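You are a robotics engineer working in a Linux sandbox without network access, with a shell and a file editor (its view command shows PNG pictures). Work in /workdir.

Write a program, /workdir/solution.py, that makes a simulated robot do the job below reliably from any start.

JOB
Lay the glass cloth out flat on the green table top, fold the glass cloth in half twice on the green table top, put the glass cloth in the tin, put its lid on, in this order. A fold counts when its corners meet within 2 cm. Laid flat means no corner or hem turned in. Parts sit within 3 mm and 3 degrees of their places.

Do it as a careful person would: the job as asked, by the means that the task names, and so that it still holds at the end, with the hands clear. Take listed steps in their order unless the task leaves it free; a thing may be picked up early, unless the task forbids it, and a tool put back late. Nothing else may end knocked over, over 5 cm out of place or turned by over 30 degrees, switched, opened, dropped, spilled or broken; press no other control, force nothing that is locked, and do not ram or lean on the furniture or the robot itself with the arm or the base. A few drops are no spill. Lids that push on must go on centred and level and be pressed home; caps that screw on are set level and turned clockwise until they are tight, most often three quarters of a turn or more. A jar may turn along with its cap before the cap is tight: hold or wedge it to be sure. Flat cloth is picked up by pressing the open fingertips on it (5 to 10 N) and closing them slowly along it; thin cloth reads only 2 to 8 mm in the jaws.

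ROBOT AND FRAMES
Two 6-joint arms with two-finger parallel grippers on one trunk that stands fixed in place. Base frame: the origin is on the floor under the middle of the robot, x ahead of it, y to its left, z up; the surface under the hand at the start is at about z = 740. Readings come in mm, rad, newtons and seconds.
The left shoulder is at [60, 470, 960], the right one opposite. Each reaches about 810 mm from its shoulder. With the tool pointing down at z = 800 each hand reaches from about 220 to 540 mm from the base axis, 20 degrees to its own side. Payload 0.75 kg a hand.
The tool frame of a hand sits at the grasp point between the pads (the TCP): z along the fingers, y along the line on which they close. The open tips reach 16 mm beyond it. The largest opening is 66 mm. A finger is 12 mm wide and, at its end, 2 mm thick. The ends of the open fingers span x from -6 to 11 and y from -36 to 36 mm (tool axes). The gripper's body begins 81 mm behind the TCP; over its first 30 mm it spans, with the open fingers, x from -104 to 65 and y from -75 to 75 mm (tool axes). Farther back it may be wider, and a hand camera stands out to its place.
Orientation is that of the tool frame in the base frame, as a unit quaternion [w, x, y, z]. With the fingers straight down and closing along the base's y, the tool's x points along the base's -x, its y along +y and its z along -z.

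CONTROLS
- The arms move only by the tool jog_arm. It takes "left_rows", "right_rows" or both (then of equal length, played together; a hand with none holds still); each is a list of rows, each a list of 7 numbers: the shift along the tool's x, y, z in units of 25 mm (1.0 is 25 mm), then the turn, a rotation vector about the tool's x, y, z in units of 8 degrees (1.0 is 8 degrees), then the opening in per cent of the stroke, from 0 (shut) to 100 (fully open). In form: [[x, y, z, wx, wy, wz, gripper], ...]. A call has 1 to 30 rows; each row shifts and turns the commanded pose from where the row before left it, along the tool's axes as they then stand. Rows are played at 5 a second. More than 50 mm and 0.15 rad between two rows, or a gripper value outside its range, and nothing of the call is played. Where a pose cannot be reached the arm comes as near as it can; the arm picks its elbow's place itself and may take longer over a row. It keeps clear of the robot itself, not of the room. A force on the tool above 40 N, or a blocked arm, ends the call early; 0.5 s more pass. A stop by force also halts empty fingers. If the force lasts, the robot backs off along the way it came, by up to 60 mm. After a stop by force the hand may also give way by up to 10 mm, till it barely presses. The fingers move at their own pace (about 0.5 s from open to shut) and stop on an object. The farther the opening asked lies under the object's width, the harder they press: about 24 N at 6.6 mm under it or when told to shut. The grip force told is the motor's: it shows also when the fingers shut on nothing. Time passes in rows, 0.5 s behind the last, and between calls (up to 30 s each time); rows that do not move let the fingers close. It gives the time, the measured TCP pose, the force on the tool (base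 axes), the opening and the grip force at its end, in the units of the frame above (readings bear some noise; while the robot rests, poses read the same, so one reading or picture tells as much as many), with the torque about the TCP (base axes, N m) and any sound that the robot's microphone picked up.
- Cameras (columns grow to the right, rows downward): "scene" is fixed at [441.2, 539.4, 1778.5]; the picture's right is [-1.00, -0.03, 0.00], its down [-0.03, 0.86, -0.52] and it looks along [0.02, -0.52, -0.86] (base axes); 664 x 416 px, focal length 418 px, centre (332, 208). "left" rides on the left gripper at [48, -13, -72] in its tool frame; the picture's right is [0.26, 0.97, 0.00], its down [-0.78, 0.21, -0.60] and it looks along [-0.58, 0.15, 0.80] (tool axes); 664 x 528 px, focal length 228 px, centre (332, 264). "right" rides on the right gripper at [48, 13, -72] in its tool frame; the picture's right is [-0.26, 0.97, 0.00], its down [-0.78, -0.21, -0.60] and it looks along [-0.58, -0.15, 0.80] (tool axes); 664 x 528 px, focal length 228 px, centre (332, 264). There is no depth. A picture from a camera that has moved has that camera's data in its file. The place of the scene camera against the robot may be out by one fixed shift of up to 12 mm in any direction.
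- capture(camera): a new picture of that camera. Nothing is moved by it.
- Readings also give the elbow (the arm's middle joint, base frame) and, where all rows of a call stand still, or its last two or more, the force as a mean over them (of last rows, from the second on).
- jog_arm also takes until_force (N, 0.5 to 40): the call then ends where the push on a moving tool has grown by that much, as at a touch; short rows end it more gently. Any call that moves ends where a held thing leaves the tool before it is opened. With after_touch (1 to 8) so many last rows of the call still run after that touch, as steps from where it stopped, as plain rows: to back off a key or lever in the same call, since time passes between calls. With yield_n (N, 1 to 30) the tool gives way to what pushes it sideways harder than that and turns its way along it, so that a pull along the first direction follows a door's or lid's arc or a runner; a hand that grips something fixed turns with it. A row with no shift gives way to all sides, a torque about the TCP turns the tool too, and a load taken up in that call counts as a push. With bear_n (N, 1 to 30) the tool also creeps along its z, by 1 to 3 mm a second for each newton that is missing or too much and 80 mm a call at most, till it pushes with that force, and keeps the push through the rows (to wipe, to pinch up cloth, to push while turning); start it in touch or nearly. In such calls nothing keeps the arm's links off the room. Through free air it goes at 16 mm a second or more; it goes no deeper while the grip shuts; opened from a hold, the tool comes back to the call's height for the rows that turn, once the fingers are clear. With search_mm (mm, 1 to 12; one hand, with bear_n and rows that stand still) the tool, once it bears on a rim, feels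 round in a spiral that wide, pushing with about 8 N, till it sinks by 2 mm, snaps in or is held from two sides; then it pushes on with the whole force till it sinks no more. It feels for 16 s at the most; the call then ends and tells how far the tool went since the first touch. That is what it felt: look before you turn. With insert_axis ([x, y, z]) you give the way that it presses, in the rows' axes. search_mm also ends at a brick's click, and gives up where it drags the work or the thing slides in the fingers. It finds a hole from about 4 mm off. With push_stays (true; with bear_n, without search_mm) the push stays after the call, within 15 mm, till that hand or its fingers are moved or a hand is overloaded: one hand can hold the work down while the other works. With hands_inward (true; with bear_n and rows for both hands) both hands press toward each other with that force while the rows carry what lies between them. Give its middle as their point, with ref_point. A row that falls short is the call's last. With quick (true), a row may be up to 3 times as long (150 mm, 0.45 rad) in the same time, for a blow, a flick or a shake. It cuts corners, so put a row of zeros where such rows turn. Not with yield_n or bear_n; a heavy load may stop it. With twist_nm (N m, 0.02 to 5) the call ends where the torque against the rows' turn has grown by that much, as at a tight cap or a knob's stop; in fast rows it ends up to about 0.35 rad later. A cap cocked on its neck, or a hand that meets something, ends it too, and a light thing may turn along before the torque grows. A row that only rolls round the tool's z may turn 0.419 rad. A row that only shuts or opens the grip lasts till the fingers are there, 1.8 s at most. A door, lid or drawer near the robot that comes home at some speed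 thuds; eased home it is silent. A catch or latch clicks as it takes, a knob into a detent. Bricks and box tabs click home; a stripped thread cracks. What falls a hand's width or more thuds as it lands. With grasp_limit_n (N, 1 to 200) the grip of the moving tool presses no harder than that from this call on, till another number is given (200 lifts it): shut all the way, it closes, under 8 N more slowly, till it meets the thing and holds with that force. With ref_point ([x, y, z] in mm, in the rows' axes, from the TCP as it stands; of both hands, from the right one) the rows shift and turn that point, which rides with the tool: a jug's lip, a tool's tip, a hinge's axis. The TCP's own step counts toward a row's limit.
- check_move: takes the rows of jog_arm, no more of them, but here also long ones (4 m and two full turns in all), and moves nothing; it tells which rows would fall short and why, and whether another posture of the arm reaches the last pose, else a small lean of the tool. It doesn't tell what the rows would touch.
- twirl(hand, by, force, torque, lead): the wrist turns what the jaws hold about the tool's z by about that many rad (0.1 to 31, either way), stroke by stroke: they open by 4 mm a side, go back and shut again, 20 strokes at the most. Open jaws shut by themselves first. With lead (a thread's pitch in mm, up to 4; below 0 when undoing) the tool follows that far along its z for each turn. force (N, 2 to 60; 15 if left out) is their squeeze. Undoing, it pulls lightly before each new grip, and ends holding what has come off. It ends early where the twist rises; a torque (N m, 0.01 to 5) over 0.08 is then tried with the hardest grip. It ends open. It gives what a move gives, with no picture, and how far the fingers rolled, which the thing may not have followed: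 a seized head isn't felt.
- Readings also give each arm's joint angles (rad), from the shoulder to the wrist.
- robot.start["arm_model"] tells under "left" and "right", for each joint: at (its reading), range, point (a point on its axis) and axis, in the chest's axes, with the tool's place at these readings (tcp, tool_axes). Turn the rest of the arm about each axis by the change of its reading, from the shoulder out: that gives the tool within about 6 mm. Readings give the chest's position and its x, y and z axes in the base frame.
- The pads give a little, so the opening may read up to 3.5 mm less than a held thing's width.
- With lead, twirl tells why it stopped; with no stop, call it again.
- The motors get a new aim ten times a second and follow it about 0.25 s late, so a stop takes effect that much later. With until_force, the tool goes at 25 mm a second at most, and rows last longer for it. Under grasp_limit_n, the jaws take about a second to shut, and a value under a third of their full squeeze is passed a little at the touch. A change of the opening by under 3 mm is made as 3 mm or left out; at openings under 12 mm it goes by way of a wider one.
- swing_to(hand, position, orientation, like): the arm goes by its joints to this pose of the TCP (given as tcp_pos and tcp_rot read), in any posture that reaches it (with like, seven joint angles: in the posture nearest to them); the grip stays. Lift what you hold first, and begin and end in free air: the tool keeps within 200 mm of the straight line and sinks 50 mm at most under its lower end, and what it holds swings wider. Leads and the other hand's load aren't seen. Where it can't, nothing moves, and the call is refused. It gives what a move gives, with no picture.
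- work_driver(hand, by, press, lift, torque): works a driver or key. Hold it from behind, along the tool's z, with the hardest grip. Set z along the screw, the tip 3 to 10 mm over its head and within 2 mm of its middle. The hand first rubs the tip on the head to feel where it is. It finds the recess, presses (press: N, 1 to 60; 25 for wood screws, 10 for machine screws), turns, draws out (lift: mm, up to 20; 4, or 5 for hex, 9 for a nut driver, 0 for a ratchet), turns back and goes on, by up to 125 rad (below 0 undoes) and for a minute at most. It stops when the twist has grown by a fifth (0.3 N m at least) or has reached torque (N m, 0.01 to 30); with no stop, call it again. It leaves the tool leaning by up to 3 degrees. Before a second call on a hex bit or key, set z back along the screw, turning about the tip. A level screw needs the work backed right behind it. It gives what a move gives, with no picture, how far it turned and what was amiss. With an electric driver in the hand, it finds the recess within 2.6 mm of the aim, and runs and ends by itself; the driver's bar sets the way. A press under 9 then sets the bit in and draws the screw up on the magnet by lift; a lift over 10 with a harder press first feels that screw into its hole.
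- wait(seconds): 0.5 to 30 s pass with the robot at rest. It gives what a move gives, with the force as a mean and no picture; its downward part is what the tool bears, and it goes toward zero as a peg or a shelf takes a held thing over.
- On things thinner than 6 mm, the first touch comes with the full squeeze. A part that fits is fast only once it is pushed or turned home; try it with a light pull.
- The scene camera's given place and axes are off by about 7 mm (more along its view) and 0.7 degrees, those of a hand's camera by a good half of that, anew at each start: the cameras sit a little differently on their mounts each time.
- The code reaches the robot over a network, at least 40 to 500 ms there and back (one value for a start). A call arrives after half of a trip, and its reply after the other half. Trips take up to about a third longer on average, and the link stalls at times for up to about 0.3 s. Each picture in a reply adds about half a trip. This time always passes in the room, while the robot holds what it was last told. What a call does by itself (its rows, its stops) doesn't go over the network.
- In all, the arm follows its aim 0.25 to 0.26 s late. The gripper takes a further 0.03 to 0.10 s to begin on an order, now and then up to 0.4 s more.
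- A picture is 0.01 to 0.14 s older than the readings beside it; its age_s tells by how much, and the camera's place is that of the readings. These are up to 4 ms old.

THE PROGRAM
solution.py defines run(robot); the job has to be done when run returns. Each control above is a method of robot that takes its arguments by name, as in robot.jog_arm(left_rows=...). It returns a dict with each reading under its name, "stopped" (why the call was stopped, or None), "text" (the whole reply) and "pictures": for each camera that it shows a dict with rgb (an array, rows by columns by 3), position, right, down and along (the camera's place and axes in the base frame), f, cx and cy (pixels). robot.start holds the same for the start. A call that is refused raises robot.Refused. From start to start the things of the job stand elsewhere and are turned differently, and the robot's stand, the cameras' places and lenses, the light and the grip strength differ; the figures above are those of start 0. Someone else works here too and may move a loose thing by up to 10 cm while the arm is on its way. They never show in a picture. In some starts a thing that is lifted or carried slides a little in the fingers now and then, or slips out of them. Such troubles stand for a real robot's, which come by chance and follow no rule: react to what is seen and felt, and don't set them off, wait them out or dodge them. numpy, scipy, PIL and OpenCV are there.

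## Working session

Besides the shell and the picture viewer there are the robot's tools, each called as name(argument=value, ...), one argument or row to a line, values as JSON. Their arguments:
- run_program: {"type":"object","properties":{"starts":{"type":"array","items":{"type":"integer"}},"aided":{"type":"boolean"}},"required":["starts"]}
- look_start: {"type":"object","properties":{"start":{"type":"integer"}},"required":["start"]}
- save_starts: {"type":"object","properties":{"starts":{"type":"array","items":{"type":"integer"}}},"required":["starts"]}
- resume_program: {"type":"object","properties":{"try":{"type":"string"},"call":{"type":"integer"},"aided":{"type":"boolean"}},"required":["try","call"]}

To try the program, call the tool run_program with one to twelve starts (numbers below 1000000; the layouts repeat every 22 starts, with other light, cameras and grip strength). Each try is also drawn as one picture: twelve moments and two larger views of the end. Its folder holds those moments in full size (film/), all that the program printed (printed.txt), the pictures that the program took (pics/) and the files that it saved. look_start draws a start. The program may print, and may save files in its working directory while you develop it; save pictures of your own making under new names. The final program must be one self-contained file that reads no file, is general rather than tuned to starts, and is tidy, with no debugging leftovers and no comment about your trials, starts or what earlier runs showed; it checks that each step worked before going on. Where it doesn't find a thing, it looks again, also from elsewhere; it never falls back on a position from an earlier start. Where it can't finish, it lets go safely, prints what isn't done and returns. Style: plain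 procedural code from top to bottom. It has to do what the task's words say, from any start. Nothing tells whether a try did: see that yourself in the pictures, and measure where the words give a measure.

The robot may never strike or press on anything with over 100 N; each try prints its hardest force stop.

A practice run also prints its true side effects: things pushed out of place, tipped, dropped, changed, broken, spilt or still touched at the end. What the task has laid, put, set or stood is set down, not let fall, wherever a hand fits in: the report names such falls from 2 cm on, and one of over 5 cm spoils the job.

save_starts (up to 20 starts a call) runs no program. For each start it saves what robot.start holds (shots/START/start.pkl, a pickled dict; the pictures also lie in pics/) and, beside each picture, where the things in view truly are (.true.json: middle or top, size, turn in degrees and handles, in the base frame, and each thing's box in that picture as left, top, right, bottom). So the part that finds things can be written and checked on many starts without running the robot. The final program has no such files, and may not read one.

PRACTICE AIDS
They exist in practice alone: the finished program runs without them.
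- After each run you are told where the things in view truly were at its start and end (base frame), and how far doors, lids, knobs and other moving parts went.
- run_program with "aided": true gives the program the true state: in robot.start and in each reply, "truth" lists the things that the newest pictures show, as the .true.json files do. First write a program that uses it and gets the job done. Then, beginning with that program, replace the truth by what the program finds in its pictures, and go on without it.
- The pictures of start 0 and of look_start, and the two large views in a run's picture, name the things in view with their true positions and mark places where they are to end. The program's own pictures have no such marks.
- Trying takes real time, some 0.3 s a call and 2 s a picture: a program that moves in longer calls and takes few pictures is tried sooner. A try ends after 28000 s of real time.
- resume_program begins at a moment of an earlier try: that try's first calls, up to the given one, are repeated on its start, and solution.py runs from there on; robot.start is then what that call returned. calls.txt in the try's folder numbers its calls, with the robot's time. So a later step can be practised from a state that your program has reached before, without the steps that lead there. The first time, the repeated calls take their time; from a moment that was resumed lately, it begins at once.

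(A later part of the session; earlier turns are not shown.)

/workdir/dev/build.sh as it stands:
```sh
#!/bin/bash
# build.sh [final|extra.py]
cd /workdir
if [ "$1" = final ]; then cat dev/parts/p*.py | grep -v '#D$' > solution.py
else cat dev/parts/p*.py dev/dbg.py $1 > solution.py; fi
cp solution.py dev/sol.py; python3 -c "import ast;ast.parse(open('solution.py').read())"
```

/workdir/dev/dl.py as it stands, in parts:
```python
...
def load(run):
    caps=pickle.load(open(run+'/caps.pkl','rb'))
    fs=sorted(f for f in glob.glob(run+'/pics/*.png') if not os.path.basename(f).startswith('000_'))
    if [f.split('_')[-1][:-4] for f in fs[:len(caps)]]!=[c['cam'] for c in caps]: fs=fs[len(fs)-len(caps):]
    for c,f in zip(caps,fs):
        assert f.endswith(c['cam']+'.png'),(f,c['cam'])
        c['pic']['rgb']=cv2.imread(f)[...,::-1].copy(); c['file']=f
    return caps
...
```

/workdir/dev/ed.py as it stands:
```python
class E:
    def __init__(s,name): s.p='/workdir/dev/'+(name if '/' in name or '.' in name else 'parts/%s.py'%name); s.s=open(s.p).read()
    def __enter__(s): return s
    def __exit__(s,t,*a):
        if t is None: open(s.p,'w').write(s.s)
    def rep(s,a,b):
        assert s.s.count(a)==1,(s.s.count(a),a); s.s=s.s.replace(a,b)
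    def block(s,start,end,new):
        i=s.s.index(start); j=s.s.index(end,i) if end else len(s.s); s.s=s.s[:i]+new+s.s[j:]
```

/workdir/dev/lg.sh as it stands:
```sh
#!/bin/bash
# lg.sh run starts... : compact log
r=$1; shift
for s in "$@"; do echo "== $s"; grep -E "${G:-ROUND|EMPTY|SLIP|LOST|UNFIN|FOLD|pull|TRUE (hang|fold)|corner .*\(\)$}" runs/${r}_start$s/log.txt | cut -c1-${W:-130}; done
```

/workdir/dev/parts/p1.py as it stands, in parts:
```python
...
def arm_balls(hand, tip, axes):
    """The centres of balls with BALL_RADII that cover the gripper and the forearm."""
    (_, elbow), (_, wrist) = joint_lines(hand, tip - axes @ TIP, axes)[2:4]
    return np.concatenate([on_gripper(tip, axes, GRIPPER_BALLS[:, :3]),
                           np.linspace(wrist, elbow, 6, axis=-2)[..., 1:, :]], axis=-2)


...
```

```bash
cd /workdir; PYTHONPATH=dev python3 - <<'EOF'
from ed import E
with E('p5') as e:
    e.rep('''        balls = [arm_balls(hand, *way[:2]) for hand, way in zip(starts, ways)]
        if len(balls) == 1 or min(map(gap_between, *balls)) > 28:
            return {hand: list(zip(*way[:2])) for hand, way in zip(starts, ways)}
''','''        poses = {hand: list(zip(tips, axes)) for hand, (tips, axes, _) in zip(starts, ways)}
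        balls = [[arm_balls(hand, *pose) for pose in poses[hand]] for hand in poses]
        if len(balls) == 1 or min(map(gap_between, *balls)) > 28:
            return poses
''')
EOF
dev/build.sh dev/x22.py; cd /tmp; python3 /workdir/dev/t9.py | grep -v "^end\|padslid" | cut -c1-200
```

```text
== -135
pinch    t 14 gap 47 bad 0  (427 75 754) hd -90 tl -0 ro 0 | (427 -251 754) hd 90 tl -0 ro 0
True 180.0
slide {'right': array([ 400., -213.]), 'left': array([400.,  37.])} 90.0
slid     t 45 gap 40 bad 0  (317 -22 830) hd -35 tl -0 ro 0 | (565 -30 830) hd 60 tl 33 ro 0
270.0 [445.  -26.4]
TRIAL S up left
pinch    t 67 gap 22 bad 4 ('right', array([ 280.1, -105. ,  736. ]), np.False_) (304 44 754) hd 90 tl -16 ro -6 | (299 -102 754) hd -90 tl -20 ro 6
done     t 88 gap 38 bad 0  (309 87 830) hd 95 tl -20 ro 0 | (321 -138 830) hd -85 tl -20 ro 0
TRIAL G sweep left
pinch    t 109 gap 36 bad 4 ('right', array([ 280.1, -105. ,  736. ]), np.False_) (304 44 754) hd 90 tl -16 ro -6 | (299 -102 754) hd -90 tl -20 ro 6
done     t 124 gap 38 bad 0  (540 88 830) hd 95 tl -20 ro 0 | (552 -137 830) hd -85 tl -20 ro 0
slide {'right': array([380. , -26.4])} -90.0
slide {'right': array([445. , -26.4])} 90.0
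== -85
pinch    t 14 gap 48 bad 0  (427 121 754) hd -90 tl -0 ro 0 | (427 -205 754) hd 90 tl -0 ro 0
True 180.0
slide {'right': array([ 400., -167.]), 'left': array([400.,  83.])} 90.0
slid     t 44 gap 35 bad 0  (317 -9 830) hd -33 tl -0 ro 0 | (565 -17 830) hd 63 tl 36 ro 0
270.0 [445.  -12.6]
TRIAL S up left
pinch    t 63 gap 10 bad 0  (304 58 754) hd 90 tl -16 ro -6 | (299 -88 754) hd -90 tl -20 ro 6
done     t 84 gap 38 bad 0  (309 101 830) hd 95 tl -20 ro 0 | (321 -125 830) hd -85 tl -20 ro 0
TRIAL G sweep left
pinch    t 106 gap 36 bad 0  (304 58 754) hd 90 tl -16 ro -6 | (299 -88 754) hd -90 tl -20 ro 6
done     t 120 gap 38 bad 0  (540 102 830) hd 95 tl -20 ro 0 | (552 -124 830) hd -85 tl -20 ro 0
slide {'right': array([380. , -12.6])} -90.0
slide {'right': array([445. , -12.6])} 90.0
== -35
pinch    t 13 gap 48 bad 0  (427 163 754) hd -90 tl -0 ro 0 | (427 -163 754) hd 90 tl -0 ro 0
True 180.0
slide {'right': array([ 400., -125.]), 'left': array([400., 125.])} 90.0
slid     t 42 gap 34 bad 0  (317 3 830) hd -30 tl -0 ro 0 | (567 -3 830) hd 66 tl 39 ro 0
270.0 [445.   0.]
TRIAL S up left
pinch    t 62 gap 15 bad 6 ('right', array([286.9, -78.9, 735.1]), np.False_) (304 71 754) hd 90 tl -20 ro -6 | (299 -76 754) hd 90 tl 24 ro -6
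done     t 82 gap 38 bad 0  (309 114 830) hd 95 tl -20 ro 0 | (321 -112 830) hd 95 tl 25 ro 0
TRIAL G sweep left
pinch    t 104 gap 38 bad 6 ('right', array([286.9, -78.9, 735.1]), np.False_) (304 71 754) hd 90 tl -20 ro -6 | (299 -76 754) hd 90 tl 24 ro -6
done     t 119 gap 38 bad 0  (540 115 830) hd 95 tl -20 ro 0 | (552 -111 830) hd 95 tl 25 ro 0
slide {'left': array([380.,   0.])} -90.0
slide {'left': array([445.,   0.])} 90.0
== 65
pinch    t 14 gap 48 bad 0  (427 209 754) hd -90 tl -0 ro 0 | (427 -117 754) hd 90 tl -0 ro 0
True 180.0
slide {'right': array([400., -79.]), 'left': array([400., 171.])} 90.0
slid     t 44 gap 50 bad 0  (315 4 830) hd 32 tl -0 ro 0 | (567 -4 830) hd 48 tl 36 ro 0
270.0 [445.   0.]
TRIAL S up left
pinch    t 64 gap 36 bad 0  (304 71 754) hd 90 tl -20 ro -6 | (299 -76 754) hd -90 tl -16 ro 6
done     t 85 gap 38 bad 0  (309 114 830) hd 95 tl -20 ro 0 | (321 -112 830) hd -85 tl -20 ro 0
TRIAL G sweep left
pinch    t 107 gap 36 bad 0  (304 71 754) hd 90 tl -20 ro -6 | (299 -76 754) hd -90 tl -16 ro 6
done     t 122 gap 38 bad 0  (540 115 830) hd 95 tl -20 ro 0 | (552 -111 830) hd -85 tl -20 ro 0
slide {'left': array([380.,   0.])} -90.0
slide {'left': array([445.,   0.])} 90.0
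== 165
pinch    t 14 gap 68 bad 0  (427 309 754) hd -90 tl -0 ro 0 | (427 -17 754) hd 90 tl 8 ro 0
True 180.0
slide {'left': array([400., 271.]), 'right': array([400.,  21.])} -90.0
slid     t 46 gap 50 bad 0  (565 65 830) hd -55 tl 24 ro -0 | (316 57 830) hd 18 tl 9 ro 0
90.0 [445.   62.7]
TRIAL S up right
pinch    t 65 gap 28 bad 2 ('right', array([278.9,  -3.8, 782. ]), np.False_) (299 138 754) hd 90 tl -16 ro -6 | (304 -8 754) hd -90 tl -16 ro 6
c 17     t 75 gap 33 bad 3 ('right', array([ 174. ,   -7.8, 1018.7]), np.False_) (520 138 890) hd 88 tl -20 ro 0 | (520 -8 890) hd -92 tl -25 ro 10
done     t 86 gap 44 bad 0  (309 186 830) hd 91 tl -20 ro 0 | (321 -39 830) hd -89 tl -20 ro 0
TRIAL G sweep right
pinch    t 107 gap 29 bad 2 ('right', array([278.9,  -3.8, 782. ]), np.False_) (299 138 754) hd 90 tl -16 ro -6 | (304 -8 754) hd -90 tl -16 ro 6
done     t 122 gap 33 bad 5 ('right', array([535.2, -12.2, 772.5]), np.False_) (540 187 830) hd 91 tl -15 ro 0 | (537 -52 830) hd -89 tl -25 ro 0
slide {'left': array([380. ,  62.7])} -90.0
slide {'left': array([445. ,  62.7])} 90.0
```

```bash
cd /workdir; PYTHONPATH=dev python3 - <<'EOF'
from ed import E
with E('p6') as e:
    e.rep('[445.0, max','[458.0, max'); e.rep('(125, 105, 85)','(100, 80)')
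EOF
dev/build.sh dev/x22.py; python3 -c "
import pickle,glob;d=pickle.load(open(glob.glob('/workdir/shots/*/start.pkl')[0],'rb'));print(d['arm_model']['left']['range'])"; cd /tmp; python3 /workdir/dev/t9.py | grep -E "^(==|slid |pinch|c )" | cut -c1-200
```

```text
[[-3.05433, 3.05433], [-1.81514, 1.22173], [0.0, 0.0], [0.03491, 3.10669], [-3.05433, 3.05433], [-1.8326, 2.19911], [-3.05433, 3.05433]]
== -135
pinch    t 14 gap 47 bad 0  (427 75 754) hd -90 tl -0 ro 0 | (427 -251 754) hd 90 tl -0 ro 0
slid     t 45 gap 31 bad 0  (330 -22 830) hd -55 tl -0 ro 0 | (553 -30 830) hd 63 tl 30 ro 0
pinch    t 64 gap 6 bad 7 ('right', array([ 303.2, -105. ,  735.2]), np.False_) (317 44 754) hd 90 tl -12 ro -6 | (312 -102 754) hd 90 tl 28 ro -6
pinch    t 106 gap 39 bad 7 ('right', array([ 303.2, -105. ,  735.2]), np.False_) (317 44 754) hd 90 tl -12 ro -6 | (312 -102 754) hd 90 tl 28 ro -6
== -85
pinch    t 14 gap 48 bad 0  (427 121 754) hd -90 tl -0 ro 0 | (427 -205 754) hd 90 tl -0 ro 0
slid     t 44 gap 33 bad 0  (330 -9 830) hd -52 tl -0 ro 0 | (553 -17 830) hd 66 tl 33 ro 0
pinch    t 66 gap 14 bad 4 ('right', array([293. , -91.4, 735.6]), np.False_) (317 58 754) hd 90 tl -12 ro -6 | (312 -88 754) hd 90 tl 28 ro -6
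pinch    t 108 gap 39 bad 4 ('right', array([293. , -91.4, 735.6]), np.False_) (317 58 754) hd 90 tl -12 ro -6 | (312 -88 754) hd 90 tl 28 ro -6
== -35
pinch    t 13 gap 48 bad 0  (427 163 754) hd -90 tl -0 ro 0 | (427 -163 754) hd 90 tl -0 ro 0
slid     t 42 gap 36 bad 0  (330 3 830) hd -50 tl -0 ro 0 | (555 -3 830) hd 68 tl 36 ro 0
pinch    t 64 gap 20 bad 5 ('right', array([296.3, -79. , 735.1]), np.False_) (317 71 754) hd 90 tl -12 ro -6 | (312 -76 754) hd 90 tl 28 ro -6
pinch    t 106 gap 39 bad 5 ('right', array([296.3, -79. , 735.1]), np.False_) (317 71 754) hd 90 tl -12 ro -6 | (312 -76 754) hd 90 tl 28 ro -6
== 65
pinch    t 14 gap 48 bad 0  (427 209 754) hd -90 tl -0 ro 0 | (427 -117 754) hd 90 tl -0 ro 0
slid     t 44 gap 37 bad 0  (328 4 830) hd 32 tl -0 ro 0 | (555 -4 830) hd 51 tl 33 ro 0
pinch    t 64 gap 38 bad 0  (317 71 754) hd -90 tl 28 ro 6 | (312 -76 754) hd -90 tl -12 ro 6
pinch    t 107 gap 38 bad 0  (317 71 754) hd -90 tl 28 ro 6 | (312 -76 754) hd -90 tl -12 ro 6
== 165
pinch    t 14 gap 68 bad 0  (427 309 754) hd -90 tl -0 ro 0 | (427 -17 754) hd 90 tl 8 ro 0
slid     t 45 gap 38 bad 0  (553 66 830) hd -58 tl 21 ro 0 | (329 57 830) hd 17 tl 12 ro 0
pinch    t 64 gap 21 bad 5 ('left', array([296.5, 140.9, 736.3]), np.False_) (312 138 754) hd 90 tl -20 ro -6 | (317 -8 754) hd -90 tl -16 ro 6
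c 15     t 74 gap 38 bad 3 ('right', array([ 174. ,   -7.8, 1018.7]), np.False_) (520 138 890) hd 88 tl -20 ro 0 | (520 -8 890) hd -92 tl -25 ro 10
pinch    t 107 gap 36 bad 5 ('left', array([296.5, 140.9, 736.3]), np.False_) (312 138 754) hd 90 tl -20 ro -6 | (317 -8 754) hd -90 tl -16 ro 6
```

run_program(
  starts=[0,1,2,3,4,5,7,9,10,13,6,16],
  aided=true,
)

```text
start 0: the program ran to its end; ended at 525 s after 375 calls; force stops 2, the hardest at 45 N; side effects: none; picture: runs/043_start0/film.png
truly, at the start (base frame, mm): glass cloth middle [490.0, -174.0, 761.0], its own corners [[417.0, -138.0, 741.0], [398.0, -264.0, 741.0], [547.0, -149.0, 771.0], [539.0, -61.0, 741.0]], 24% lying open; green table top top [570.0, -135.0, 740.0], turned 90.0 degrees; tin top [410.0, -480.0, 744.0], turned -90.0 degrees; tin lid middle [502.0, 192.0, 757.0], turned 142.0 degrees; tin middle [410.0, -480.0, 765.0], turned -90.0 degrees
truly, at the end (base frame, mm): glass cloth middle [423.0, -85.0, 742.0], its own corners [[587.0, -272.0, 741.0], [589.0, 64.0, 741.0], [257.0, 102.0, 749.0], [249.0, -236.0, 741.0]], 98% lying open; green table top top [570.0, -135.0, 740.0], turned 90.0 degrees; tin top [410.0, -480.0, 744.0], turned -90.0 degrees; tin lid middle [583.0, 244.0, 757.0], turned 180.0 degrees; tube sleeve middle [363.0, 429.0, 775.0], turned -90.0 degrees; tube sleeve middle [411.0, 429.0, 775.0], turned -90.0 degrees; tube sleeve middle [363.0, 475.0, 775.0], turned -90.0 degrees; tube sleeve middle [411.0, 475.0, 775.0], turned -90.0 degrees; blue sample tube middle [459.0, 429.0, 785.0], turned -90.0 degrees; tube sleeve middle [363.0, 521.0, 775.0], turned -90.0 degrees; tin middle [410.0, -480.0, 765.0], turned -90.0 degrees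; centrifuge tube rack middle [435.0, 475.0, 755.0], turned -90.0 degrees; red sample tube middle [459.0, 475.0, 785.0], turned -90.0 degrees
Not done: laying the cloth flat, folding it twice, putting it in the tin, putting the lid on (debug time limit).

start 1: the program ran to its end; ended at 541 s after 369 calls; force stops 1, the hardest at 48 N; side effects: none; picture: runs/043_start1/film.png
truly, at the start (base frame, mm): glass cloth middle [470.0, -3.0, 761.0], its own corners [[381.0, 41.0, 741.0], [388.0, -84.0, 741.0], [502.0, -14.0, 804.0], [493.0, 113.0, 742.0]], 22% lying open; green table top top [570.0, -35.0, 740.0], turned 90.0 degrees; tin top [410.0, -380.0, 744.0], turned -90.0 degrees; tin lid middle [396.0, 251.0, 757.0], turned 18.0 degrees; tin middle [410.0, -380.0, 765.0], turned -90.0 degrees
truly, at the end (base frame, mm): glass cloth middle [415.0, 1.0, 750.0], its own corners [[564.0, -35.0, 741.0], [560.0, 34.0, 741.0], [365.0, 106.0, 742.0], [324.0, 125.0, 750.0]], 33% lying open; green table top top [570.0, -35.0, 740.0], turned 90.0 degrees; tin top [410.0, -380.0, 744.0], turned -90.0 degrees; tin lid middle [586.0, 338.0, 757.0], turned -1.0 degrees; tin middle [410.0, -380.0, 765.0], turned -90.0 degrees; tube sleeve middle [363.0, 529.0, 775.0], turned -90.0 degrees
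Not done: laying the cloth flat, folding it twice, putting it in the tin, putting the lid on (debug time limit).

start 2: the program ran to its end; ended at 550 s after 313 calls; force stops 1, the hardest at 40 N; side effects: none; picture: runs/043_start2/film.png
truly, at the start (base frame, mm): glass cloth middle [484.0, 13.0, 756.0], its own corners [[417.0, 82.0, 752.0], [364.0, -34.0, 741.0], [557.0, -22.0, 741.0], [584.0, 106.0, 742.0]], 30% lying open; green table top top [570.0, -35.0, 740.0], turned 90.0 degrees; tin top [410.0, -380.0, 744.0], turned -90.0 degrees; tin lid middle [443.0, 275.0, 757.0], turned 82.0 degrees; tin middle [410.0, -380.0, 765.0], turned -90.0 degrees
truly, at the end (base frame, mm): glass cloth middle [437.0, -23.0, 741.0], its own corners [[609.0, 162.0, 744.0], [263.0, 138.0, 757.0], [271.0, -205.0, 741.0], [620.0, -191.0, 741.0]], 100% lying open; green table top top [570.0, -35.0, 740.0], turned 90.0 degrees; tin top [410.0, -380.0, 744.0], turned -90.0 degrees; tin lid middle [590.0, 348.0, 757.0], turned 90.0 degrees; tin middle [410.0, -380.0, 765.0], turned -90.0 degrees; tube sleeve middle [363.0, 529.0, 775.0], turned -90.0 degrees; tube sleeve middle [411.0, 529.0, 775.0], turned -90.0 degrees
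Not done: laying the cloth flat, folding it twice, putting it in the tin, putting the lid on (debug time limit).

start 3: the program ran to its end; ended at 549 s after 405 calls; force stops 1, the hardest at 49 N; side effects: none; picture: runs/043_start3/film.png
truly, at the start (base frame, mm): glass cloth middle [469.0, -72.0, 761.0], its own corners [[389.0, -28.0, 741.0], [388.0, -174.0, 741.0], [515.0, -68.0, 741.0], [428.0, 49.0, 741.0]], 25% lying open; green table top top [570.0, -35.0, 740.0], turned 90.0 degrees; tin top [410.0, -380.0, 744.0], turned -90.0 degrees; tin lid middle [428.0, 221.0, 757.0], turned 176.0 degrees; tin middle [410.0, -380.0, 765.0], turned -90.0 degrees
truly, at the end (base frame, mm): glass cloth middle [399.0, 1.0, 742.0], its own corners [[480.0, -174.0, 749.0], [481.0, -164.0, 759.0], [482.0, 175.0, 744.0], [479.0, 173.0, 743.0]], 50% lying open; green table top top [570.0, -35.0, 740.0], turned 90.0 degrees; tin top [410.0, -380.0, 744.0], turned -90.0 degrees; tin lid middle [588.0, 339.0, 757.0], turned 180.0 degrees; tin middle [410.0, -380.0, 765.0], turned -90.0 degrees; tube sleeve middle [363.0, 529.0, 775.0], turned -90.0 degrees; tube sleeve middle [411.0, 529.0, 775.0], turned -90.0 degrees
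Not done: folding it twice, putting it in the tin, putting the lid on (debug time limit).

start 4: the program ran to its end; ended at 189 s after 109 calls; force stops 0; side effects: none; picture: runs/043_start4/film.png
truly, at the start (base frame, mm): glass cloth middle [493.0, -51.0, 758.0], its own corners [[419.0, 7.0, 741.0], [373.0, -97.0, 741.0], [569.0, -58.0, 741.0], [543.0, 69.0, 741.0]], 28% lying open; green table top top [570.0, -35.0, 740.0], turned 90.0 degrees; tin top [410.0, -380.0, 744.0], turned -90.0 degrees; tin lid middle [438.0, 262.0, 757.0], turned -104.0 degrees; tin middle [410.0, -380.0, 765.0], turned -90.0 degrees
truly, at the end (base frame, mm): glass cloth middle [430.0, -20.0, 744.0], its own corners [[387.0, 146.0, 742.0], [217.0, -54.0, 748.0], [517.0, -221.0, 745.0], [643.0, 10.0, 749.0]], 74% lying open; green table top top [570.0, -35.0, 740.0], turned 90.0 degrees; tin top [410.0, -380.0, 744.0], turned -90.0 degrees; tin lid middle [589.0, 350.0, 757.0], turned -90.0 degrees; tin middle [410.0, -380.0, 765.0], turned -90.0 degrees; tube sleeve middle [363.0, 529.0, 775.0], turned -90.0 degrees
Not done: laying the cloth flat, folding it twice, putting it in the tin, putting the lid on (the cloth is out of reach).

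start 5: the program ran to its end; ended at 541 s after 401 calls; force stops 0; side effects: none; picture: runs/043_start5/film.png
truly, at the start (base frame, mm): glass cloth middle [574.0, 64.0, 758.0], its own corners [[491.0, 125.0, 741.0], [473.0, -9.0, 741.0], [636.0, 42.0, 741.0], [656.0, 188.0, 741.0]], 27% lying open; green table top top [570.0, 65.0, 740.0], turned 90.0 degrees; tin top [410.0, -280.0, 744.0], turned -90.0 degrees; tin lid middle [559.0, 361.0, 757.0], turned 133.0 degrees; tin middle [410.0, -280.0, 765.0], turned -90.0 degrees
truly, at the end (base frame, mm): glass cloth middle [350.0, -8.0, 752.0], its own corners [[375.0, -121.0, 745.0], [470.0, -31.0, 743.0], [445.0, -10.0, 748.0], [286.0, 109.0, 741.0]], 25% lying open; green table top top [570.0, 65.0, 740.0], turned 90.0 degrees; tin top [410.0, -280.0, 744.0], turned -90.0 degrees; tin lid middle [589.0, 443.0, 757.0], turned 180.0 degrees; tin middle [410.0, -280.0, 765.0], turned -90.0 degrees
Not done: laying the cloth flat, folding it twice, putting it in the tin, putting the lid on (debug time limit).

start 7: the program ran to its end; ended at 578 s after 327 calls; force stops 2, the hardest at 46 N; side effects: none; picture: runs/043_start7/film.png
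truly, at the start (base frame, mm): glass cloth middle [530.0, 42.0, 759.0], its own corners [[440.0, 112.0, 741.0], [407.0, -23.0, 741.0], [622.0, 29.0, 759.0], [642.0, 150.0, 741.0]], 26% lying open; green table top top [570.0, 65.0, 740.0], turned 90.0 degrees; tin top [410.0, -280.0, 744.0], turned -90.0 degrees; tin lid middle [597.0, 414.0, 757.0], turned -2.0 degrees; tin middle [410.0, -280.0, 765.0], turned -90.0 degrees
truly, at the end (base frame, mm): glass cloth middle [471.0, 36.0, 744.0], its own corners [[572.0, 115.0, 754.0], [547.0, 107.0, 762.0], [549.0, 113.0, 741.0], [545.0, 113.0, 744.0]], 27% lying open; green table top top [570.0, 65.0, 740.0], turned 90.0 degrees; tin top [411.0, -283.0, 744.0], turned -89.0 degrees; tin lid middle [597.0, 414.0, 757.0], turned -2.0 degrees; tin middle [411.0, -283.0, 765.0], turned -89.0 degrees
Not done: folding it twice, putting it in the tin, putting the lid on (debug time limit).

start 9: the program ran to its end; ended at 444 s after 259 calls; force stops 2, the hardest at 41 N; side effects: none; picture: runs/043_start9/film.png
truly, at the start (base frame, mm): glass cloth middle [476.0, -150.0, 759.0], its own corners [[386.0, -132.0, 741.0], [399.0, -252.0, 741.0], [546.0, -132.0, 741.0], [444.0, -41.0, 741.0]], 24% lying open; green table top top [570.0, -135.0, 740.0], turned 90.0 degrees; tin top [410.0, -480.0, 744.0], turned -90.0 degrees; tin lid middle [408.0, 161.0, 757.0], turned -57.0 degrees; tin middle [410.0, -480.0, 765.0], turned -90.0 degrees
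truly, at the end (base frame, mm): green table top top [570.0, -135.0, 740.0], turned 90.0 degrees; tin lid middle [409.0, -481.0, 799.0], turned 0.0 degrees; tube sleeve middle [363.0, 429.0, 775.0], turned -90.0 degrees; tube sleeve middle [411.0, 429.0, 775.0], turned -90.0 degrees; tube sleeve middle [363.0, 475.0, 775.0], turned -90.0 degrees; tube sleeve middle [411.0, 475.0, 775.0], turned -90.0 degrees; blue sample tube middle [459.0, 429.0, 785.0], turned -90.0 degrees; tube sleeve middle [363.0, 521.0, 775.0], turned -90.0 degrees; tin middle [410.0, -480.0, 765.0], turned -90.0 degrees; centrifuge tube rack middle [435.0, 475.0, 755.0], turned -90.0 degrees; red sample tube middle [459.0, 475.0, 785.0], turned -90.0 degrees; tube sleeve middle [411.0, 521.0, 775.0], turned -90.0 degrees

start 10: the program ran to its end; ended at 545 s after 359 calls; force stops 0; side effects: none; picture: runs/043_start10/film.png
truly, at the start (base frame, mm): glass cloth middle [487.0, -16.0, 762.0], its own corners [[416.0, 32.0, 744.0], [393.0, -82.0, 741.0], [547.0, -28.0, 741.0], [526.0, 94.0, 741.0]], 26% lying open; green table top top [570.0, -35.0, 740.0], turned 90.0 degrees; tin top [410.0, -380.0, 744.0], turned -90.0 degrees; tin lid middle [529.0, 247.0, 757.0], turned -1.0 degrees; tin middle [410.0, -380.0, 765.0], turned -90.0 degrees
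truly, at the end (base frame, mm): glass cloth middle [466.0, 22.0, 743.0], its own corners [[652.0, -121.0, 751.0], [307.0, -144.0, 755.0], [339.0, 26.0, 761.0], [624.0, 157.0, 758.0]], 80% lying open; green table top top [570.0, -35.0, 740.0], turned 90.0 degrees; tin top [410.0, -380.0, 744.0], turned -90.0 degrees; tin lid middle [596.0, 338.0, 757.0], turned 1.0 degrees; tin middle [410.0, -380.0, 765.0], turned -90.0 degrees; tube sleeve middle [363.0, 529.0, 775.0], turned -90.0 degrees; tube sleeve middle [411.0, 529.0, 775.0], turned -90.0 degrees
Not done: laying the cloth flat, folding it twice, putting it in the tin, putting the lid on (debug time limit).

start 13: the program ran to its end; ended at 541 s after 380 calls; force stops 1, the hardest at 40 N; side effects: none; picture: runs/043_start13/film.png
truly, at the start (base frame, mm): glass cloth middle [418.0, -74.0, 767.0], its own corners [[351.0, -31.0, 741.0], [344.0, -169.0, 741.0], [473.0, -56.0, 813.0], [391.0, 36.0, 741.0]], 21% lying open; green table top top [570.0, -85.0, 740.0], turned 90.0 degrees; tin top [410.0, -430.0, 744.0], turned -90.0 degrees; tin lid middle [461.0, 222.0, 757.0], turned 17.0 degrees; tin middle [410.0, -430.0, 765.0], turned -90.0 degrees
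truly, at the end (base frame, mm): glass cloth middle [454.0, -1.0, 742.0], its own corners [[635.0, 71.0, 747.0], [631.0, 69.0, 747.0], [289.0, 96.0, 745.0], [290.0, 94.0, 743.0]], 50% lying open; green table top top [570.0, -85.0, 740.0], turned 90.0 degrees; tin top [410.0, -430.0, 744.0], turned -90.0 degrees; tin lid middle [584.0, 295.0, 757.0], turned -1.0 degrees; tube sleeve middle [363.0, 479.0, 775.0], turned -90.0 degrees; tin middle [410.0, -430.0, 765.0], turned -90.0 degrees; tube sleeve middle [411.0, 479.0, 775.0], turned -90.0 degrees; tube sleeve middle [363.0, 525.0, 775.0], turned -90.0 degrees; blue sample tube middle [459.0, 479.0, 785.0], turned -90.0 degrees; tube sleeve middle [411.0, 525.0, 775.0], turned -90.0 degrees
Not done: folding it twice, putting it in the tin, putting the lid on (debug time limit).

start 6: the program ran to its end; ended at 513 s after 373 calls; force stops 1, the hardest at 45 N; side effects: none; picture: runs/043_start6/film.png
truly, at the start (base frame, mm): glass cloth middle [465.0, -1.0, 764.0], its own corners [[409.0, 48.0, 749.0], [372.0, -93.0, 741.0], [538.0, -2.0, 747.0], [461.0, 72.0, 741.0]], 22% lying open; green table top top [570.0, -35.0, 740.0], turned 90.0 degrees; tin top [410.0, -380.0, 744.0], turned -90.0 degrees; tin lid middle [450.0, 277.0, 757.0], turned -157.0 degrees; tin middle [410.0, -380.0, 765.0], turned -90.0 degrees
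truly, at the end (base frame, mm): green table top top [570.0, -35.0, 740.0], turned 90.0 degrees; tin top [410.0, -380.0, 744.0], turned -90.0 degrees; tin lid middle [409.0, -381.0, 799.0], turned 180.0 degrees; tin middle [410.0, -380.0, 765.0], turned -90.0 degrees; tube sleeve middle [363.0, 529.0, 775.0], turned -90.0 degrees; tube sleeve middle [411.0, 529.0, 775.0], turned -90.0 degrees

start 16: the program ran to its end; ended at 537 s after 290 calls; force stops 0; side effects: none; picture: runs/043_start16/film.png
truly, at the start (base frame, mm): glass cloth middle [533.0, 161.0, 759.0], its own corners [[448.0, 174.0, 742.0], [485.0, 44.0, 741.0], [581.0, 172.0, 741.0], [506.0, 286.0, 741.0]], 25% lying open; green table top top [570.0, 165.0, 740.0], turned 90.0 degrees; tin top [410.0, -180.0, 744.0], turned -90.0 degrees; tin lid middle [415.0, 484.0, 757.0], turned 57.0 degrees; tin middle [410.0, -180.0, 765.0], turned -90.0 degrees
truly, at the end (base frame, mm): glass cloth middle [325.0, 106.0, 737.0], its own corners [[220.0, -18.0, 660.0], [422.0, -61.0, 753.0], [532.0, 234.0, 744.0], [185.0, 295.0, 755.0]], 80% lying open; green table top top [570.0, 165.0, 740.0], turned 90.0 degrees; tin top [429.0, -184.0, 744.0], turned -95.0 degrees; tin lid middle [591.0, 540.0, 757.0], turned 92.0 degrees; tin middle [429.0, -184.0, 765.0], turned -95.0 degrees
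Not done: laying the cloth flat, folding it twice, putting it in the tin, putting the lid on (debug time limit).
```

```bash
cd /workdir; G='TRIAL|JUDGE|PAIRS (LAID|OPENED|UP|PRESSED|SWEPT|PADTAKEN|INTIN|TIN)|SLIP|UNFIN|ENDS (before|taken|out|laid|up|swept)|LOST.*(orce|lock)' W=170 dev/lg.sh 043 0 1 2 3 5 7 9 10 13 6 | grep -v "time limit"
```

```text
== 0
183.0 JUDGE 1 True 8.2
201.5 JUDGE 1 True 9.1
201.5 ENDS before [-179.9 -91.7 -261.3] [-170.9 -90.7 -258.3] hp 9.5 lp 6.4 low [628.0 46.0 745.0] [632.0 50.0 748.0] g (65.7 66.1)
201.5 TRIAL S up left
216.1 LOST stopped in row 1 (right hand): the force on the tool passed its limit at 45 N (the readings are from after the stop); the commanded pose is now the measured on
231.8 LOST stopped in row 5 (right hand): the force on the tool passed its limit at 40 N (the readings are from after the stop); the commanded pose is now the measured on
238.3 ENDS taken [-4.2 14.4 1.38] [-5.2 14.4 2.38] hp 1.41 lp 6.2 low [623.0 42.0 745.0] [626.0 47.0 747.0] g (2.70 2.70)
248.7 ENDS out [-3.9 15.8 -1.74] [-4.9 15.8 -0.74] hp 1.41 lp 72.1 low [240.0 22.0 741.0] [275.0 85.0 741.0] g (2.30 2.70)
256.8 ENDS out [-4.2 15.7 -2.24] [-4.2 15.7 -0.24] hp 2.00 lp 68.5 low [236.0 21.0 741.0] [269.0 81.0 741.0] g (2.30 2.70)
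264.2 PAIRS LAID (14 22 35 55 57 69)
264.2 ENDS laid [-4.1 13.5 0.20] [-2.14 8.5 13.2] hp 14.1 lp 68.9 low [218.0 20.0 741.0] [246.0 83.0 741.0] g (2.30 2.70)
271.5 PAIRS OPENED (18 19 22 53 57 68)
272.9 PAIRS UP (17 18 30 52 56 69)
272.9 ENDS up [-4.4 23.4 -45.8] [-10.4 18.4 -30.8] hp 16.9 lp 68.9 low [224.0 24.0 742.0] [256.0 85.0 741.0] g (32.3 32.7)
283.6 JUDGE 2 True 68.9
== 1
198.7 JUDGE 1 True 25.1
330.2 JUDGE 1 True 8.5
348.3 JUDGE 1 True 9.8
348.3 ENDS before [-171.7 -93.2 -234.2] [-171.7 -92.2 -248.2] hp 14.0 lp 11.0 low [620.0 83.0 746.0] [629.0 79.0 741.0] g (65.9 65.9)
348.3 TRIAL G up left
364.0 LOST stopped in row 2 (left hand): the force on the tool passed its limit at 48 N (the readings are from after the stop); the commanded pose is now the measured one
374.6 ENDS taken [-4.6 -4.4 24.9] [-4.6 11.6 12.9] hp 20.0 lp 10.6 low [620.0 83.0 745.0] [629.0 79.0 741.0] g (2.50 4.0)
379.5 ENDS out [-1.34 -1.20 26.0] [-4.3 13.8 12.0] hp 20.7 lp 10.3 low [533.0 91.0 745.0] [542.0 88.0 741.0] g (2.50 2.70)
388.3 PAIRS LAID (8 19 35 37 53 53)
388.3 ENDS laid [-1.27 -2.98 24.9] [-5.3 10.0 11.9] hp 18.8 lp 7.9 low [542.0 92.0 743.0] [549.0 89.0 741.0] g (2.50 2.70)
391.7 PAIRS OPENED (9 28 30 32 47 48)
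393.5 PAIRS UP (9 29 31 31 52 53)
393.5 ENDS up [9.7 -0.53 5.9] [8.7 0.47 -25.1] hp 31.0 lp 9.0 low [542.0 95.0 745.0] [549.0 91.0 741.0] g (31.5 31.7)
406.0 JUDGE 2 False 42.1
== 2
292.2 JUDGE 1 True 5.7
315.7 JUDGE 1 True 6.1
315.7 ENDS before [-176.4 -96.3 -262.3] [-170.4 -95.3 -259.3] hp 6.8 lp 13.0 low [632.0 75.0 741.0] [628.0 78.0 753.0] g (65.9 65.9)
315.7 TRIAL S up left
340.3 LOST stopped in row 1 (right hand): the force on the tool passed its limit at 40 N (the readings are from after the stop); the commanded pose is now the measured on
349.0 ENDS taken [-2.79 18.9 1.23] [-3.8 19.9 1.23] hp 1.41 lp 13.3 low [628.0 67.0 741.0] [623.0 70.0 753.0] g (3.6 2.80)
362.6 ENDS out [-2.62 17.3 -1.66] [-3.6 17.3 -0.66] hp 1.41 lp 18.9 low [287.0 123.0 757.0] [287.0 133.0 741.0] g (3.5 2.70)
372.9 ENDS out [-3.2 16.7 -1.70] [-4.2 17.7 -0.70] hp 1.73 lp 18.9 low [274.0 120.0 757.0] [274.0 130.0 741.0] g (3.5 2.70)
372.9 SLIPPED left=([517.2 71.3 888.7] 3.5) right=([511.8 -65.2 885.7] 2.70)
388.6 JUDGE 2 False 232.0
== 3
196.6 JUDGE 1 True 10.6
215.0 JUDGE 1 True 11.4
215.0 ENDS before [-170.3 -89.5 -256.4] [-168.3 -89.5 -254.4] hp 2.83 lp 11.8 low [637.0 72.0 741.0] [630.0 81.0 744.0] g (66.1 66.1)
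215.0 TRIAL G sweep left
230.3 LOST stopped in row 1 (right hand): the force on the tool passed its limit at 49 N (the readings are from after the stop); the commanded pose is now the measured on
233.7 ENDS taken [-13.5 20.7 -5.9] [-5.5 20.7 -2.93] hp 8.5 lp 11.4 low [633.0 67.0 741.0] [626.0 75.0 745.0] g (2.30 1.70)
237.6 ENDS out [-40.2 -105.0 -143.4] [-7.2 20.0 -3.4] hp 190.6 lp 11.4 low [554.0 99.0 741.0] [546.0 106.0 745.0] g (2.30 1.70)
245.1 PAIRS LAID (8 18 23 183 195 196)
245.1 ENDS laid [-126.1 -116.6 24.5] [-9.1 20.4 -5.5] hp 182.6 lp 7.8 low [555.0 100.0 741.0] [550.0 106.0 741.0] g (2.30 1.70)
247.9 PAIRS OPENED (9 21 25 187 194 194)
250.8 PAIRS SWEPT (7 22 23 189 192 192)
250.8 ENDS swept [-148.6 -163.1 -40.5] [-26.6 -19.1 -53.5] hp 189.2 lp 7.1 low [555.0 104.0 741.0] [550.0 109.0 741.0] g (32.2 31.6)
260.6 JUDGE 2 True 192.0
== 5
193.8 JUDGE 1 False 166.8
363.1 JUDGE 1 True 9.1
383.8 JUDGE 1 True 8.0
383.8 ENDS before [-179.0 -91.8 -273.7] [-171.0 -91.8 -271.7] hp 8.2 lp 4.1 low [630.0 85.0 748.0] [630.0 86.0 752.0] g (66.0 66.0)
383.8 TRIAL G up left
404.0 ENDS taken [-25.8 13.0 -8.0] [-7.8 17.0 -2.96] hp 19.1 lp 4.6 low [630.0 85.0 748.0] [631.0 87.0 752.0] g (2.30 2.10)
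407.8 ENDS out [-74.6 -80.0 -127.4] [-6.6 17.0 -1.36] hp 172.9 lp 3.2 low [546.0 96.0 749.0] [546.0 97.0 752.0] g (2.30 2.10)
415.2 PAIRS LAID (4 10 11 231 236 237)
415.2 ENDS laid [-143.9 -169.2 -1.92] [-10.9 19.8 -2.92] hp 231.1 lp 4.5 low [547.0 96.0 748.0] [547.0 98.0 752.0] g (2.30 2.10)
417.8 PAIRS OPENED (3 19 22 235 237 242)
419.2 PAIRS UP (3 20 22 235 237 242)
419.2 ENDS up [-140.7 -170.9 -23.6] [10.3 18.1 -19.6] hp 241.9 lp 3.0 low [545.0 98.0 741.0] [547.0 99.0 743.0] g (32.2 32.0)
430.0 JUDGE 2 False 241.9
== 7
180.7 JUDGE 1 True 7.6
205.2 JUDGE 1 True 8.9
205.2 ENDS before [-169.9 -92.1 -259.8] [-168.9 -90.1 -261.8] hp 3.0 lp 15.0 low [636.0 77.0 743.0] [632.0 85.0 755.0] g (66.0 65.7)
205.2 TRIAL S up left
231.0 ENDS taken [-11.2 16.3 -11.6] [-3.2 16.3 -11.6] hp 8.0 lp 14.0 low [632.0 80.0 744.0] [627.0 87.0 755.0] g (3.3 2.30)
245.1 ENDS out [-12.8 14.0 -12.6] [-2.82 17.0 -15.6] hp 10.9 lp 18.9 low [292.0 119.0 753.0] [296.0 133.0 741.0] g (3.3 2.30)
255.7 ENDS out [-12.7 13.6 -12.4] [-2.74 16.6 -16.4] hp 11.2 lp 18.9 low [294.0 125.0 753.0] [298.0 139.0 741.0] g (3.3 2.30)
255.7 SLIPPED left=([513.7 61.4 887.4] 3.3) right=([516.6 -66.6 886.8] 2.30)
272.8 JUDGE 2 False 219.1
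477.4 JUDGE 1 True 14.1
500.5 JUDGE 1 True 14.1
500.5 ENDS before [-173.4 -85.2 -261.8] [-172.4 -84.2 -262.8] hp 1.73 lp 18.5 low [620.0 84.0 742.0] [610.0 74.0 754.0] g (66.0 66.0)
500.5 TRIAL G sweep left
520.0 LOST stopped in row 2 (right hand): the force on the tool passed its limit at 46 N (the readings are from after the stop); the commanded pose is now the measured on
521.4 LOST stopped in row 3 (right hand): the force on the tool passed its limit at 40 N (the readings are from after the stop); the commanded pose is now the measured on
531.2 ENDS taken [-3.8 18.4 -3.4] [-1.79 19.4 -6.4] hp 3.7 lp 18.1 low [619.0 85.0 743.0] [607.0 77.0 754.0] g (4.0 2.00)
538.7 ENDS out [-4.7 17.4 -1.85] [-3.7 18.4 -6.9] hp 5.2 lp 17.5 low [538.0 113.0 743.0] [527.0 105.0 754.0] g (4.0 2.00)
549.5 PAIRS LAID (4 11 13 13 21 25)
549.5 ENDS laid [-5.7 18.2 -2.32] [-4.7 19.2 -6.3] hp 4.2 lp 13.2 low [549.0 112.0 741.0] [542.0 107.0 751.0] g (4.0 2.00)
555.0 PAIRS OPENED (4 13 21 23 33 35)
559.4 PAIRS SWEPT (5 19 22 26 27 29)
559.4 ENDS swept [12.4 -16.5 -64.5] [-12.6 -24.5 -56.5] hp 27.4 lp 5.0 low [549.0 113.0 741.0] [545.0 113.0 744.0] g (32.0 32.0)
== 9
188.6 JUDGE 1 True 5.0
211.7 JUDGE 1 True 5.0
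211.7 ENDS before [-175.3 -88.7 -257.4] [-172.3 -91.7 -251.4] hp 7.3 lp 14.9 low [633.0 47.0 741.0] [633.0 52.0 755.0] g (66.0 65.5)
211.7 TRIAL G sweep left
231.4 LOST stopped in row 5 (right hand): the force on the tool passed its limit at 41 N (the readings are from after the stop); the commanded pose is now the measured on
233.8 LOST stopped in row 5 (left hand): the force on the tool passed its limit at 40 N (the readings are from after the stop); the commanded pose is now the measured one
243.1 ENDS taken [0.07 20.4 -6.2] [-2.93 8.4 10.8] hp 21.0 lp 14.9 low [628.0 44.0 741.0] [627.0 49.0 755.0] g (4.6 2.20)
250.4 ENDS out [-4.3 18.7 -5.7] [-3.3 6.7 12.3] hp 21.7 lp 14.9 low [540.0 78.0 741.0] [539.0 83.0 755.0] g (4.3 1.90)
261.0 PAIRS LAID (13 21 25 27 33 39)
261.0 ENDS laid [-3.1 21.8 -6.0] [-3.1 9.8 11.0] hp 20.8 lp 13.5 low [557.0 80.0 741.0] [555.0 83.0 754.0] g (4.6 1.90)
265.8 PAIRS OPENED (8 15 21 24 25 26)
270.0 PAIRS SWEPT (10 14 15 17 20 24)
270.0 ENDS swept [2.79 -22.0 -54.3] [14.8 -28.0 -60.3] hp 14.7 lp 10.2 low [568.0 80.0 741.0] [569.0 82.0 751.0] g (31.7 31.9)
282.8 JUDGE 2 True 24.3
308.4 JUDGE 2 True 24.2
334.8 PAIRS PADTAKEN (10 15 18 19 20 25)
341.0 PAIRS INTIN (13 32 41 48 57 60)
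348.5 PAIRS TIN (13 32 41 48 57 60)
== 10
165.7 JUDGE 1 True 2.00
186.9 JUDGE 1 True 1.41
186.9 ENDS before [-161.6 -90.5 -258.9] [-160.6 -91.5 -257.9] hp 1.73 lp 6.1 low [634.0 75.0 742.0] [635.0 75.0 748.0] g (65.9 65.9)
186.9 TRIAL S up left
215.2 ENDS taken [-9.4 17.4 0.12] [-11.4 15.4 0.12] hp 2.83 lp 6.1 low [633.0 73.0 742.0] [633.0 74.0 748.0] g (2.20 2.20)
227.2 ENDS out [-57.8 -100.0 -121.2] [-10.8 13.0 -4.2] hp 169.3 lp 215.6 low [228.0 -51.0 743.0] [311.0 148.0 741.0] g (2.20 2.20)
236.2 ENDS out [-59.3 -103.4 -120.6] [-10.3 13.6 -4.6] hp 171.9 lp 223.8 low [226.0 -57.0 744.0] [311.0 150.0 741.0] g (2.20 2.20)
245.0 PAIRS LAID (110 127 179 200 225 226)
245.0 ENDS laid [154.6 -89.5 -20.0] [-13.4 16.5 0.97] hp 199.8 lp 224.7 low [226.0 -58.0 744.0] [311.0 150.0 741.0] g (2.20 2.20)
248.6 PAIRS OPENED (106 146 179 223 224 226)
250.4 PAIRS UP (106 146 179 223 224 226)
250.4 ENDS up [157.9 -92.5 -52.7] [-40.1 9.5 -54.7] hp 222.7 lp 223.8 low [226.0 -57.0 741.0] [311.0 150.0 741.0] g (32.2 32.2)
258.1 JUDGE 2 False 225.5
309.2 SLIPPED left=([695.0 190.6 1112.0] 1.90) right=([698.8 -192.9 1113.1] 0.00)
== 13
265.9 JUDGE 1 True 14.3
284.6 JUDGE 1 True 14.6
284.6 ENDS before [-175.0 -94.6 -261.2] [-161.0 -90.6 -258.2] hp 14.9 lp 8.2 low [636.0 64.0 742.0] [638.0 64.0 750.0] g (65.9 65.9)
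284.6 TRIAL G up left
300.3 LOST stopped in row 1 (right hand): the force on the tool passed its limit at 40 N (the readings are from after the stop); the commanded pose is now the measured on
303.3 ENDS taken [-16.5 20.0 -8.3] [-5.5 30.0 4.7] hp 19.7 lp 8.2 low [631.0 55.0 742.0] [633.0 55.0 750.0] g (1.30 1.80)
307.8 ENDS out [-46.4 -87.4 -149.8] [-8.4 27.6 0.24] hp 192.8 lp 8.5 low [564.0 77.0 741.0] [567.0 77.0 749.0] g (1.00 1.80)
316.1 PAIRS LAID (6 14 18 216 218 221)
316.1 ENDS laid [-168.6 -104.3 -0.43] [-0.57 30.7 2.57] hp 215.5 lp 6.4 low [565.0 77.0 741.0] [569.0 77.0 746.0] g (1.00 1.90)
319.0 PAIRS OPENED (4 6 10 215 218 219)
320.5 PAIRS UP (4 9 13 217 219 226)
320.5 ENDS up [-167.2 -109.0 -24.3] [9.8 31.0 -34.3] hp 225.9 lp 3.6 low [564.0 77.0 741.0] [567.0 77.0 743.0] g (32.0 31.8)
331.8 JUDGE 2 True 225.9
519.4 JUDGE 1 True 5.1
== 6
120.6 JUDGE 1 True 3.2
141.1 JUDGE 1 True 2.24
141.1 ENDS before [-165.8 -96.0 -251.0] [-164.8 -96.0 -250.0] hp 1.41 lp 5.5 low [632.0 70.0 747.0] [634.0 71.0 752.0] g (66.0 66.0)
141.1 TRIAL S up left
162.1 ENDS taken [-10.0 17.2 -3.0] [3.0 17.2 13.0] hp 20.6 lp 5.5 low [632.0 70.0 747.0] [634.0 71.0 752.0] g (1.90 2.50)
173.2 ENDS out [-65.3 -127.5 -131.7] [4.7 18.5 11.3] hp 216.0 lp 178.5 low [221.0 -50.0 743.0] [284.0 117.0 741.0] g (1.60 2.50)
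181.7 ENDS out [-77.2 -123.3 -126.2] [5.8 18.7 11.8] hp 214.7 lp 173.7 low [209.0 -41.0 744.0] [274.0 120.0 741.0] g (1.60 2.50)
181.7 SLIPPED left=([515.2 69.3 889.2] 1.60) right=([516.2 -66.6 888.5] 2.50)
194.9 JUDGE 2 False 330.0
308.0 JUDGE 1 True 8.2
325.4 JUDGE 1 True 7.3
325.4 ENDS before [-168.5 -93.2 -255.4] [-161.5 -95.2 -253.4] hp 7.5 lp 11.2 low [632.0 85.0 752.0] [632.0 80.0 742.0] g (65.7 66.0)
325.4 TRIAL G sweep left
337.8 LOST stopped in row 5 (right hand): the force on the tool passed its limit at 45 N (the readings are from after the stop); the commanded pose is now the measured on
349.3 ENDS taken [3.4 13.8 -3.3] [2.42 2.83 13.7] hp 20.3 lp 11.2 low [632.0 85.0 752.0] [632.0 80.0 742.0] g (2.80 5.3)
353.6 ENDS out [1.98 15.1 -4.2] [2.98 1.06 15.8] hp 24.4 lp 11.7 low [539.0 116.0 751.0] [540.0 110.0 741.0] g (2.80 5.3)
361.5 PAIRS LAID (14 23 25 28 33 42)
361.5 ENDS laid [0.87 14.2 -3.6] [2.87 2.23 17.4] hp 24.3 lp 13.6 low [553.0 114.0 754.0] [554.0 110.0 741.0] g (2.80 5.3)
364.6 PAIRS OPENED (9 17 26 27 30 33)
367.2 PAIRS SWEPT (5 19 20 20 22 22)
367.2 ENDS swept [17.6 -24.7 -57.9] [32.6 -29.7 -68.9] hp 19.3 lp 5.5 low [556.0 114.0 742.0] [554.0 109.0 741.0] g (31.9 32.2)
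377.0 JUDGE 2 False 22.5
397.1 JUDGE 2 False 23.3
422.1 PAIRS PADTAKEN (5 16 19 19 22 23)
427.7 PAIRS INTIN (5 18 19 19 20 22)
433.5 PAIRS TIN (5 18 18 19 20 22)
```

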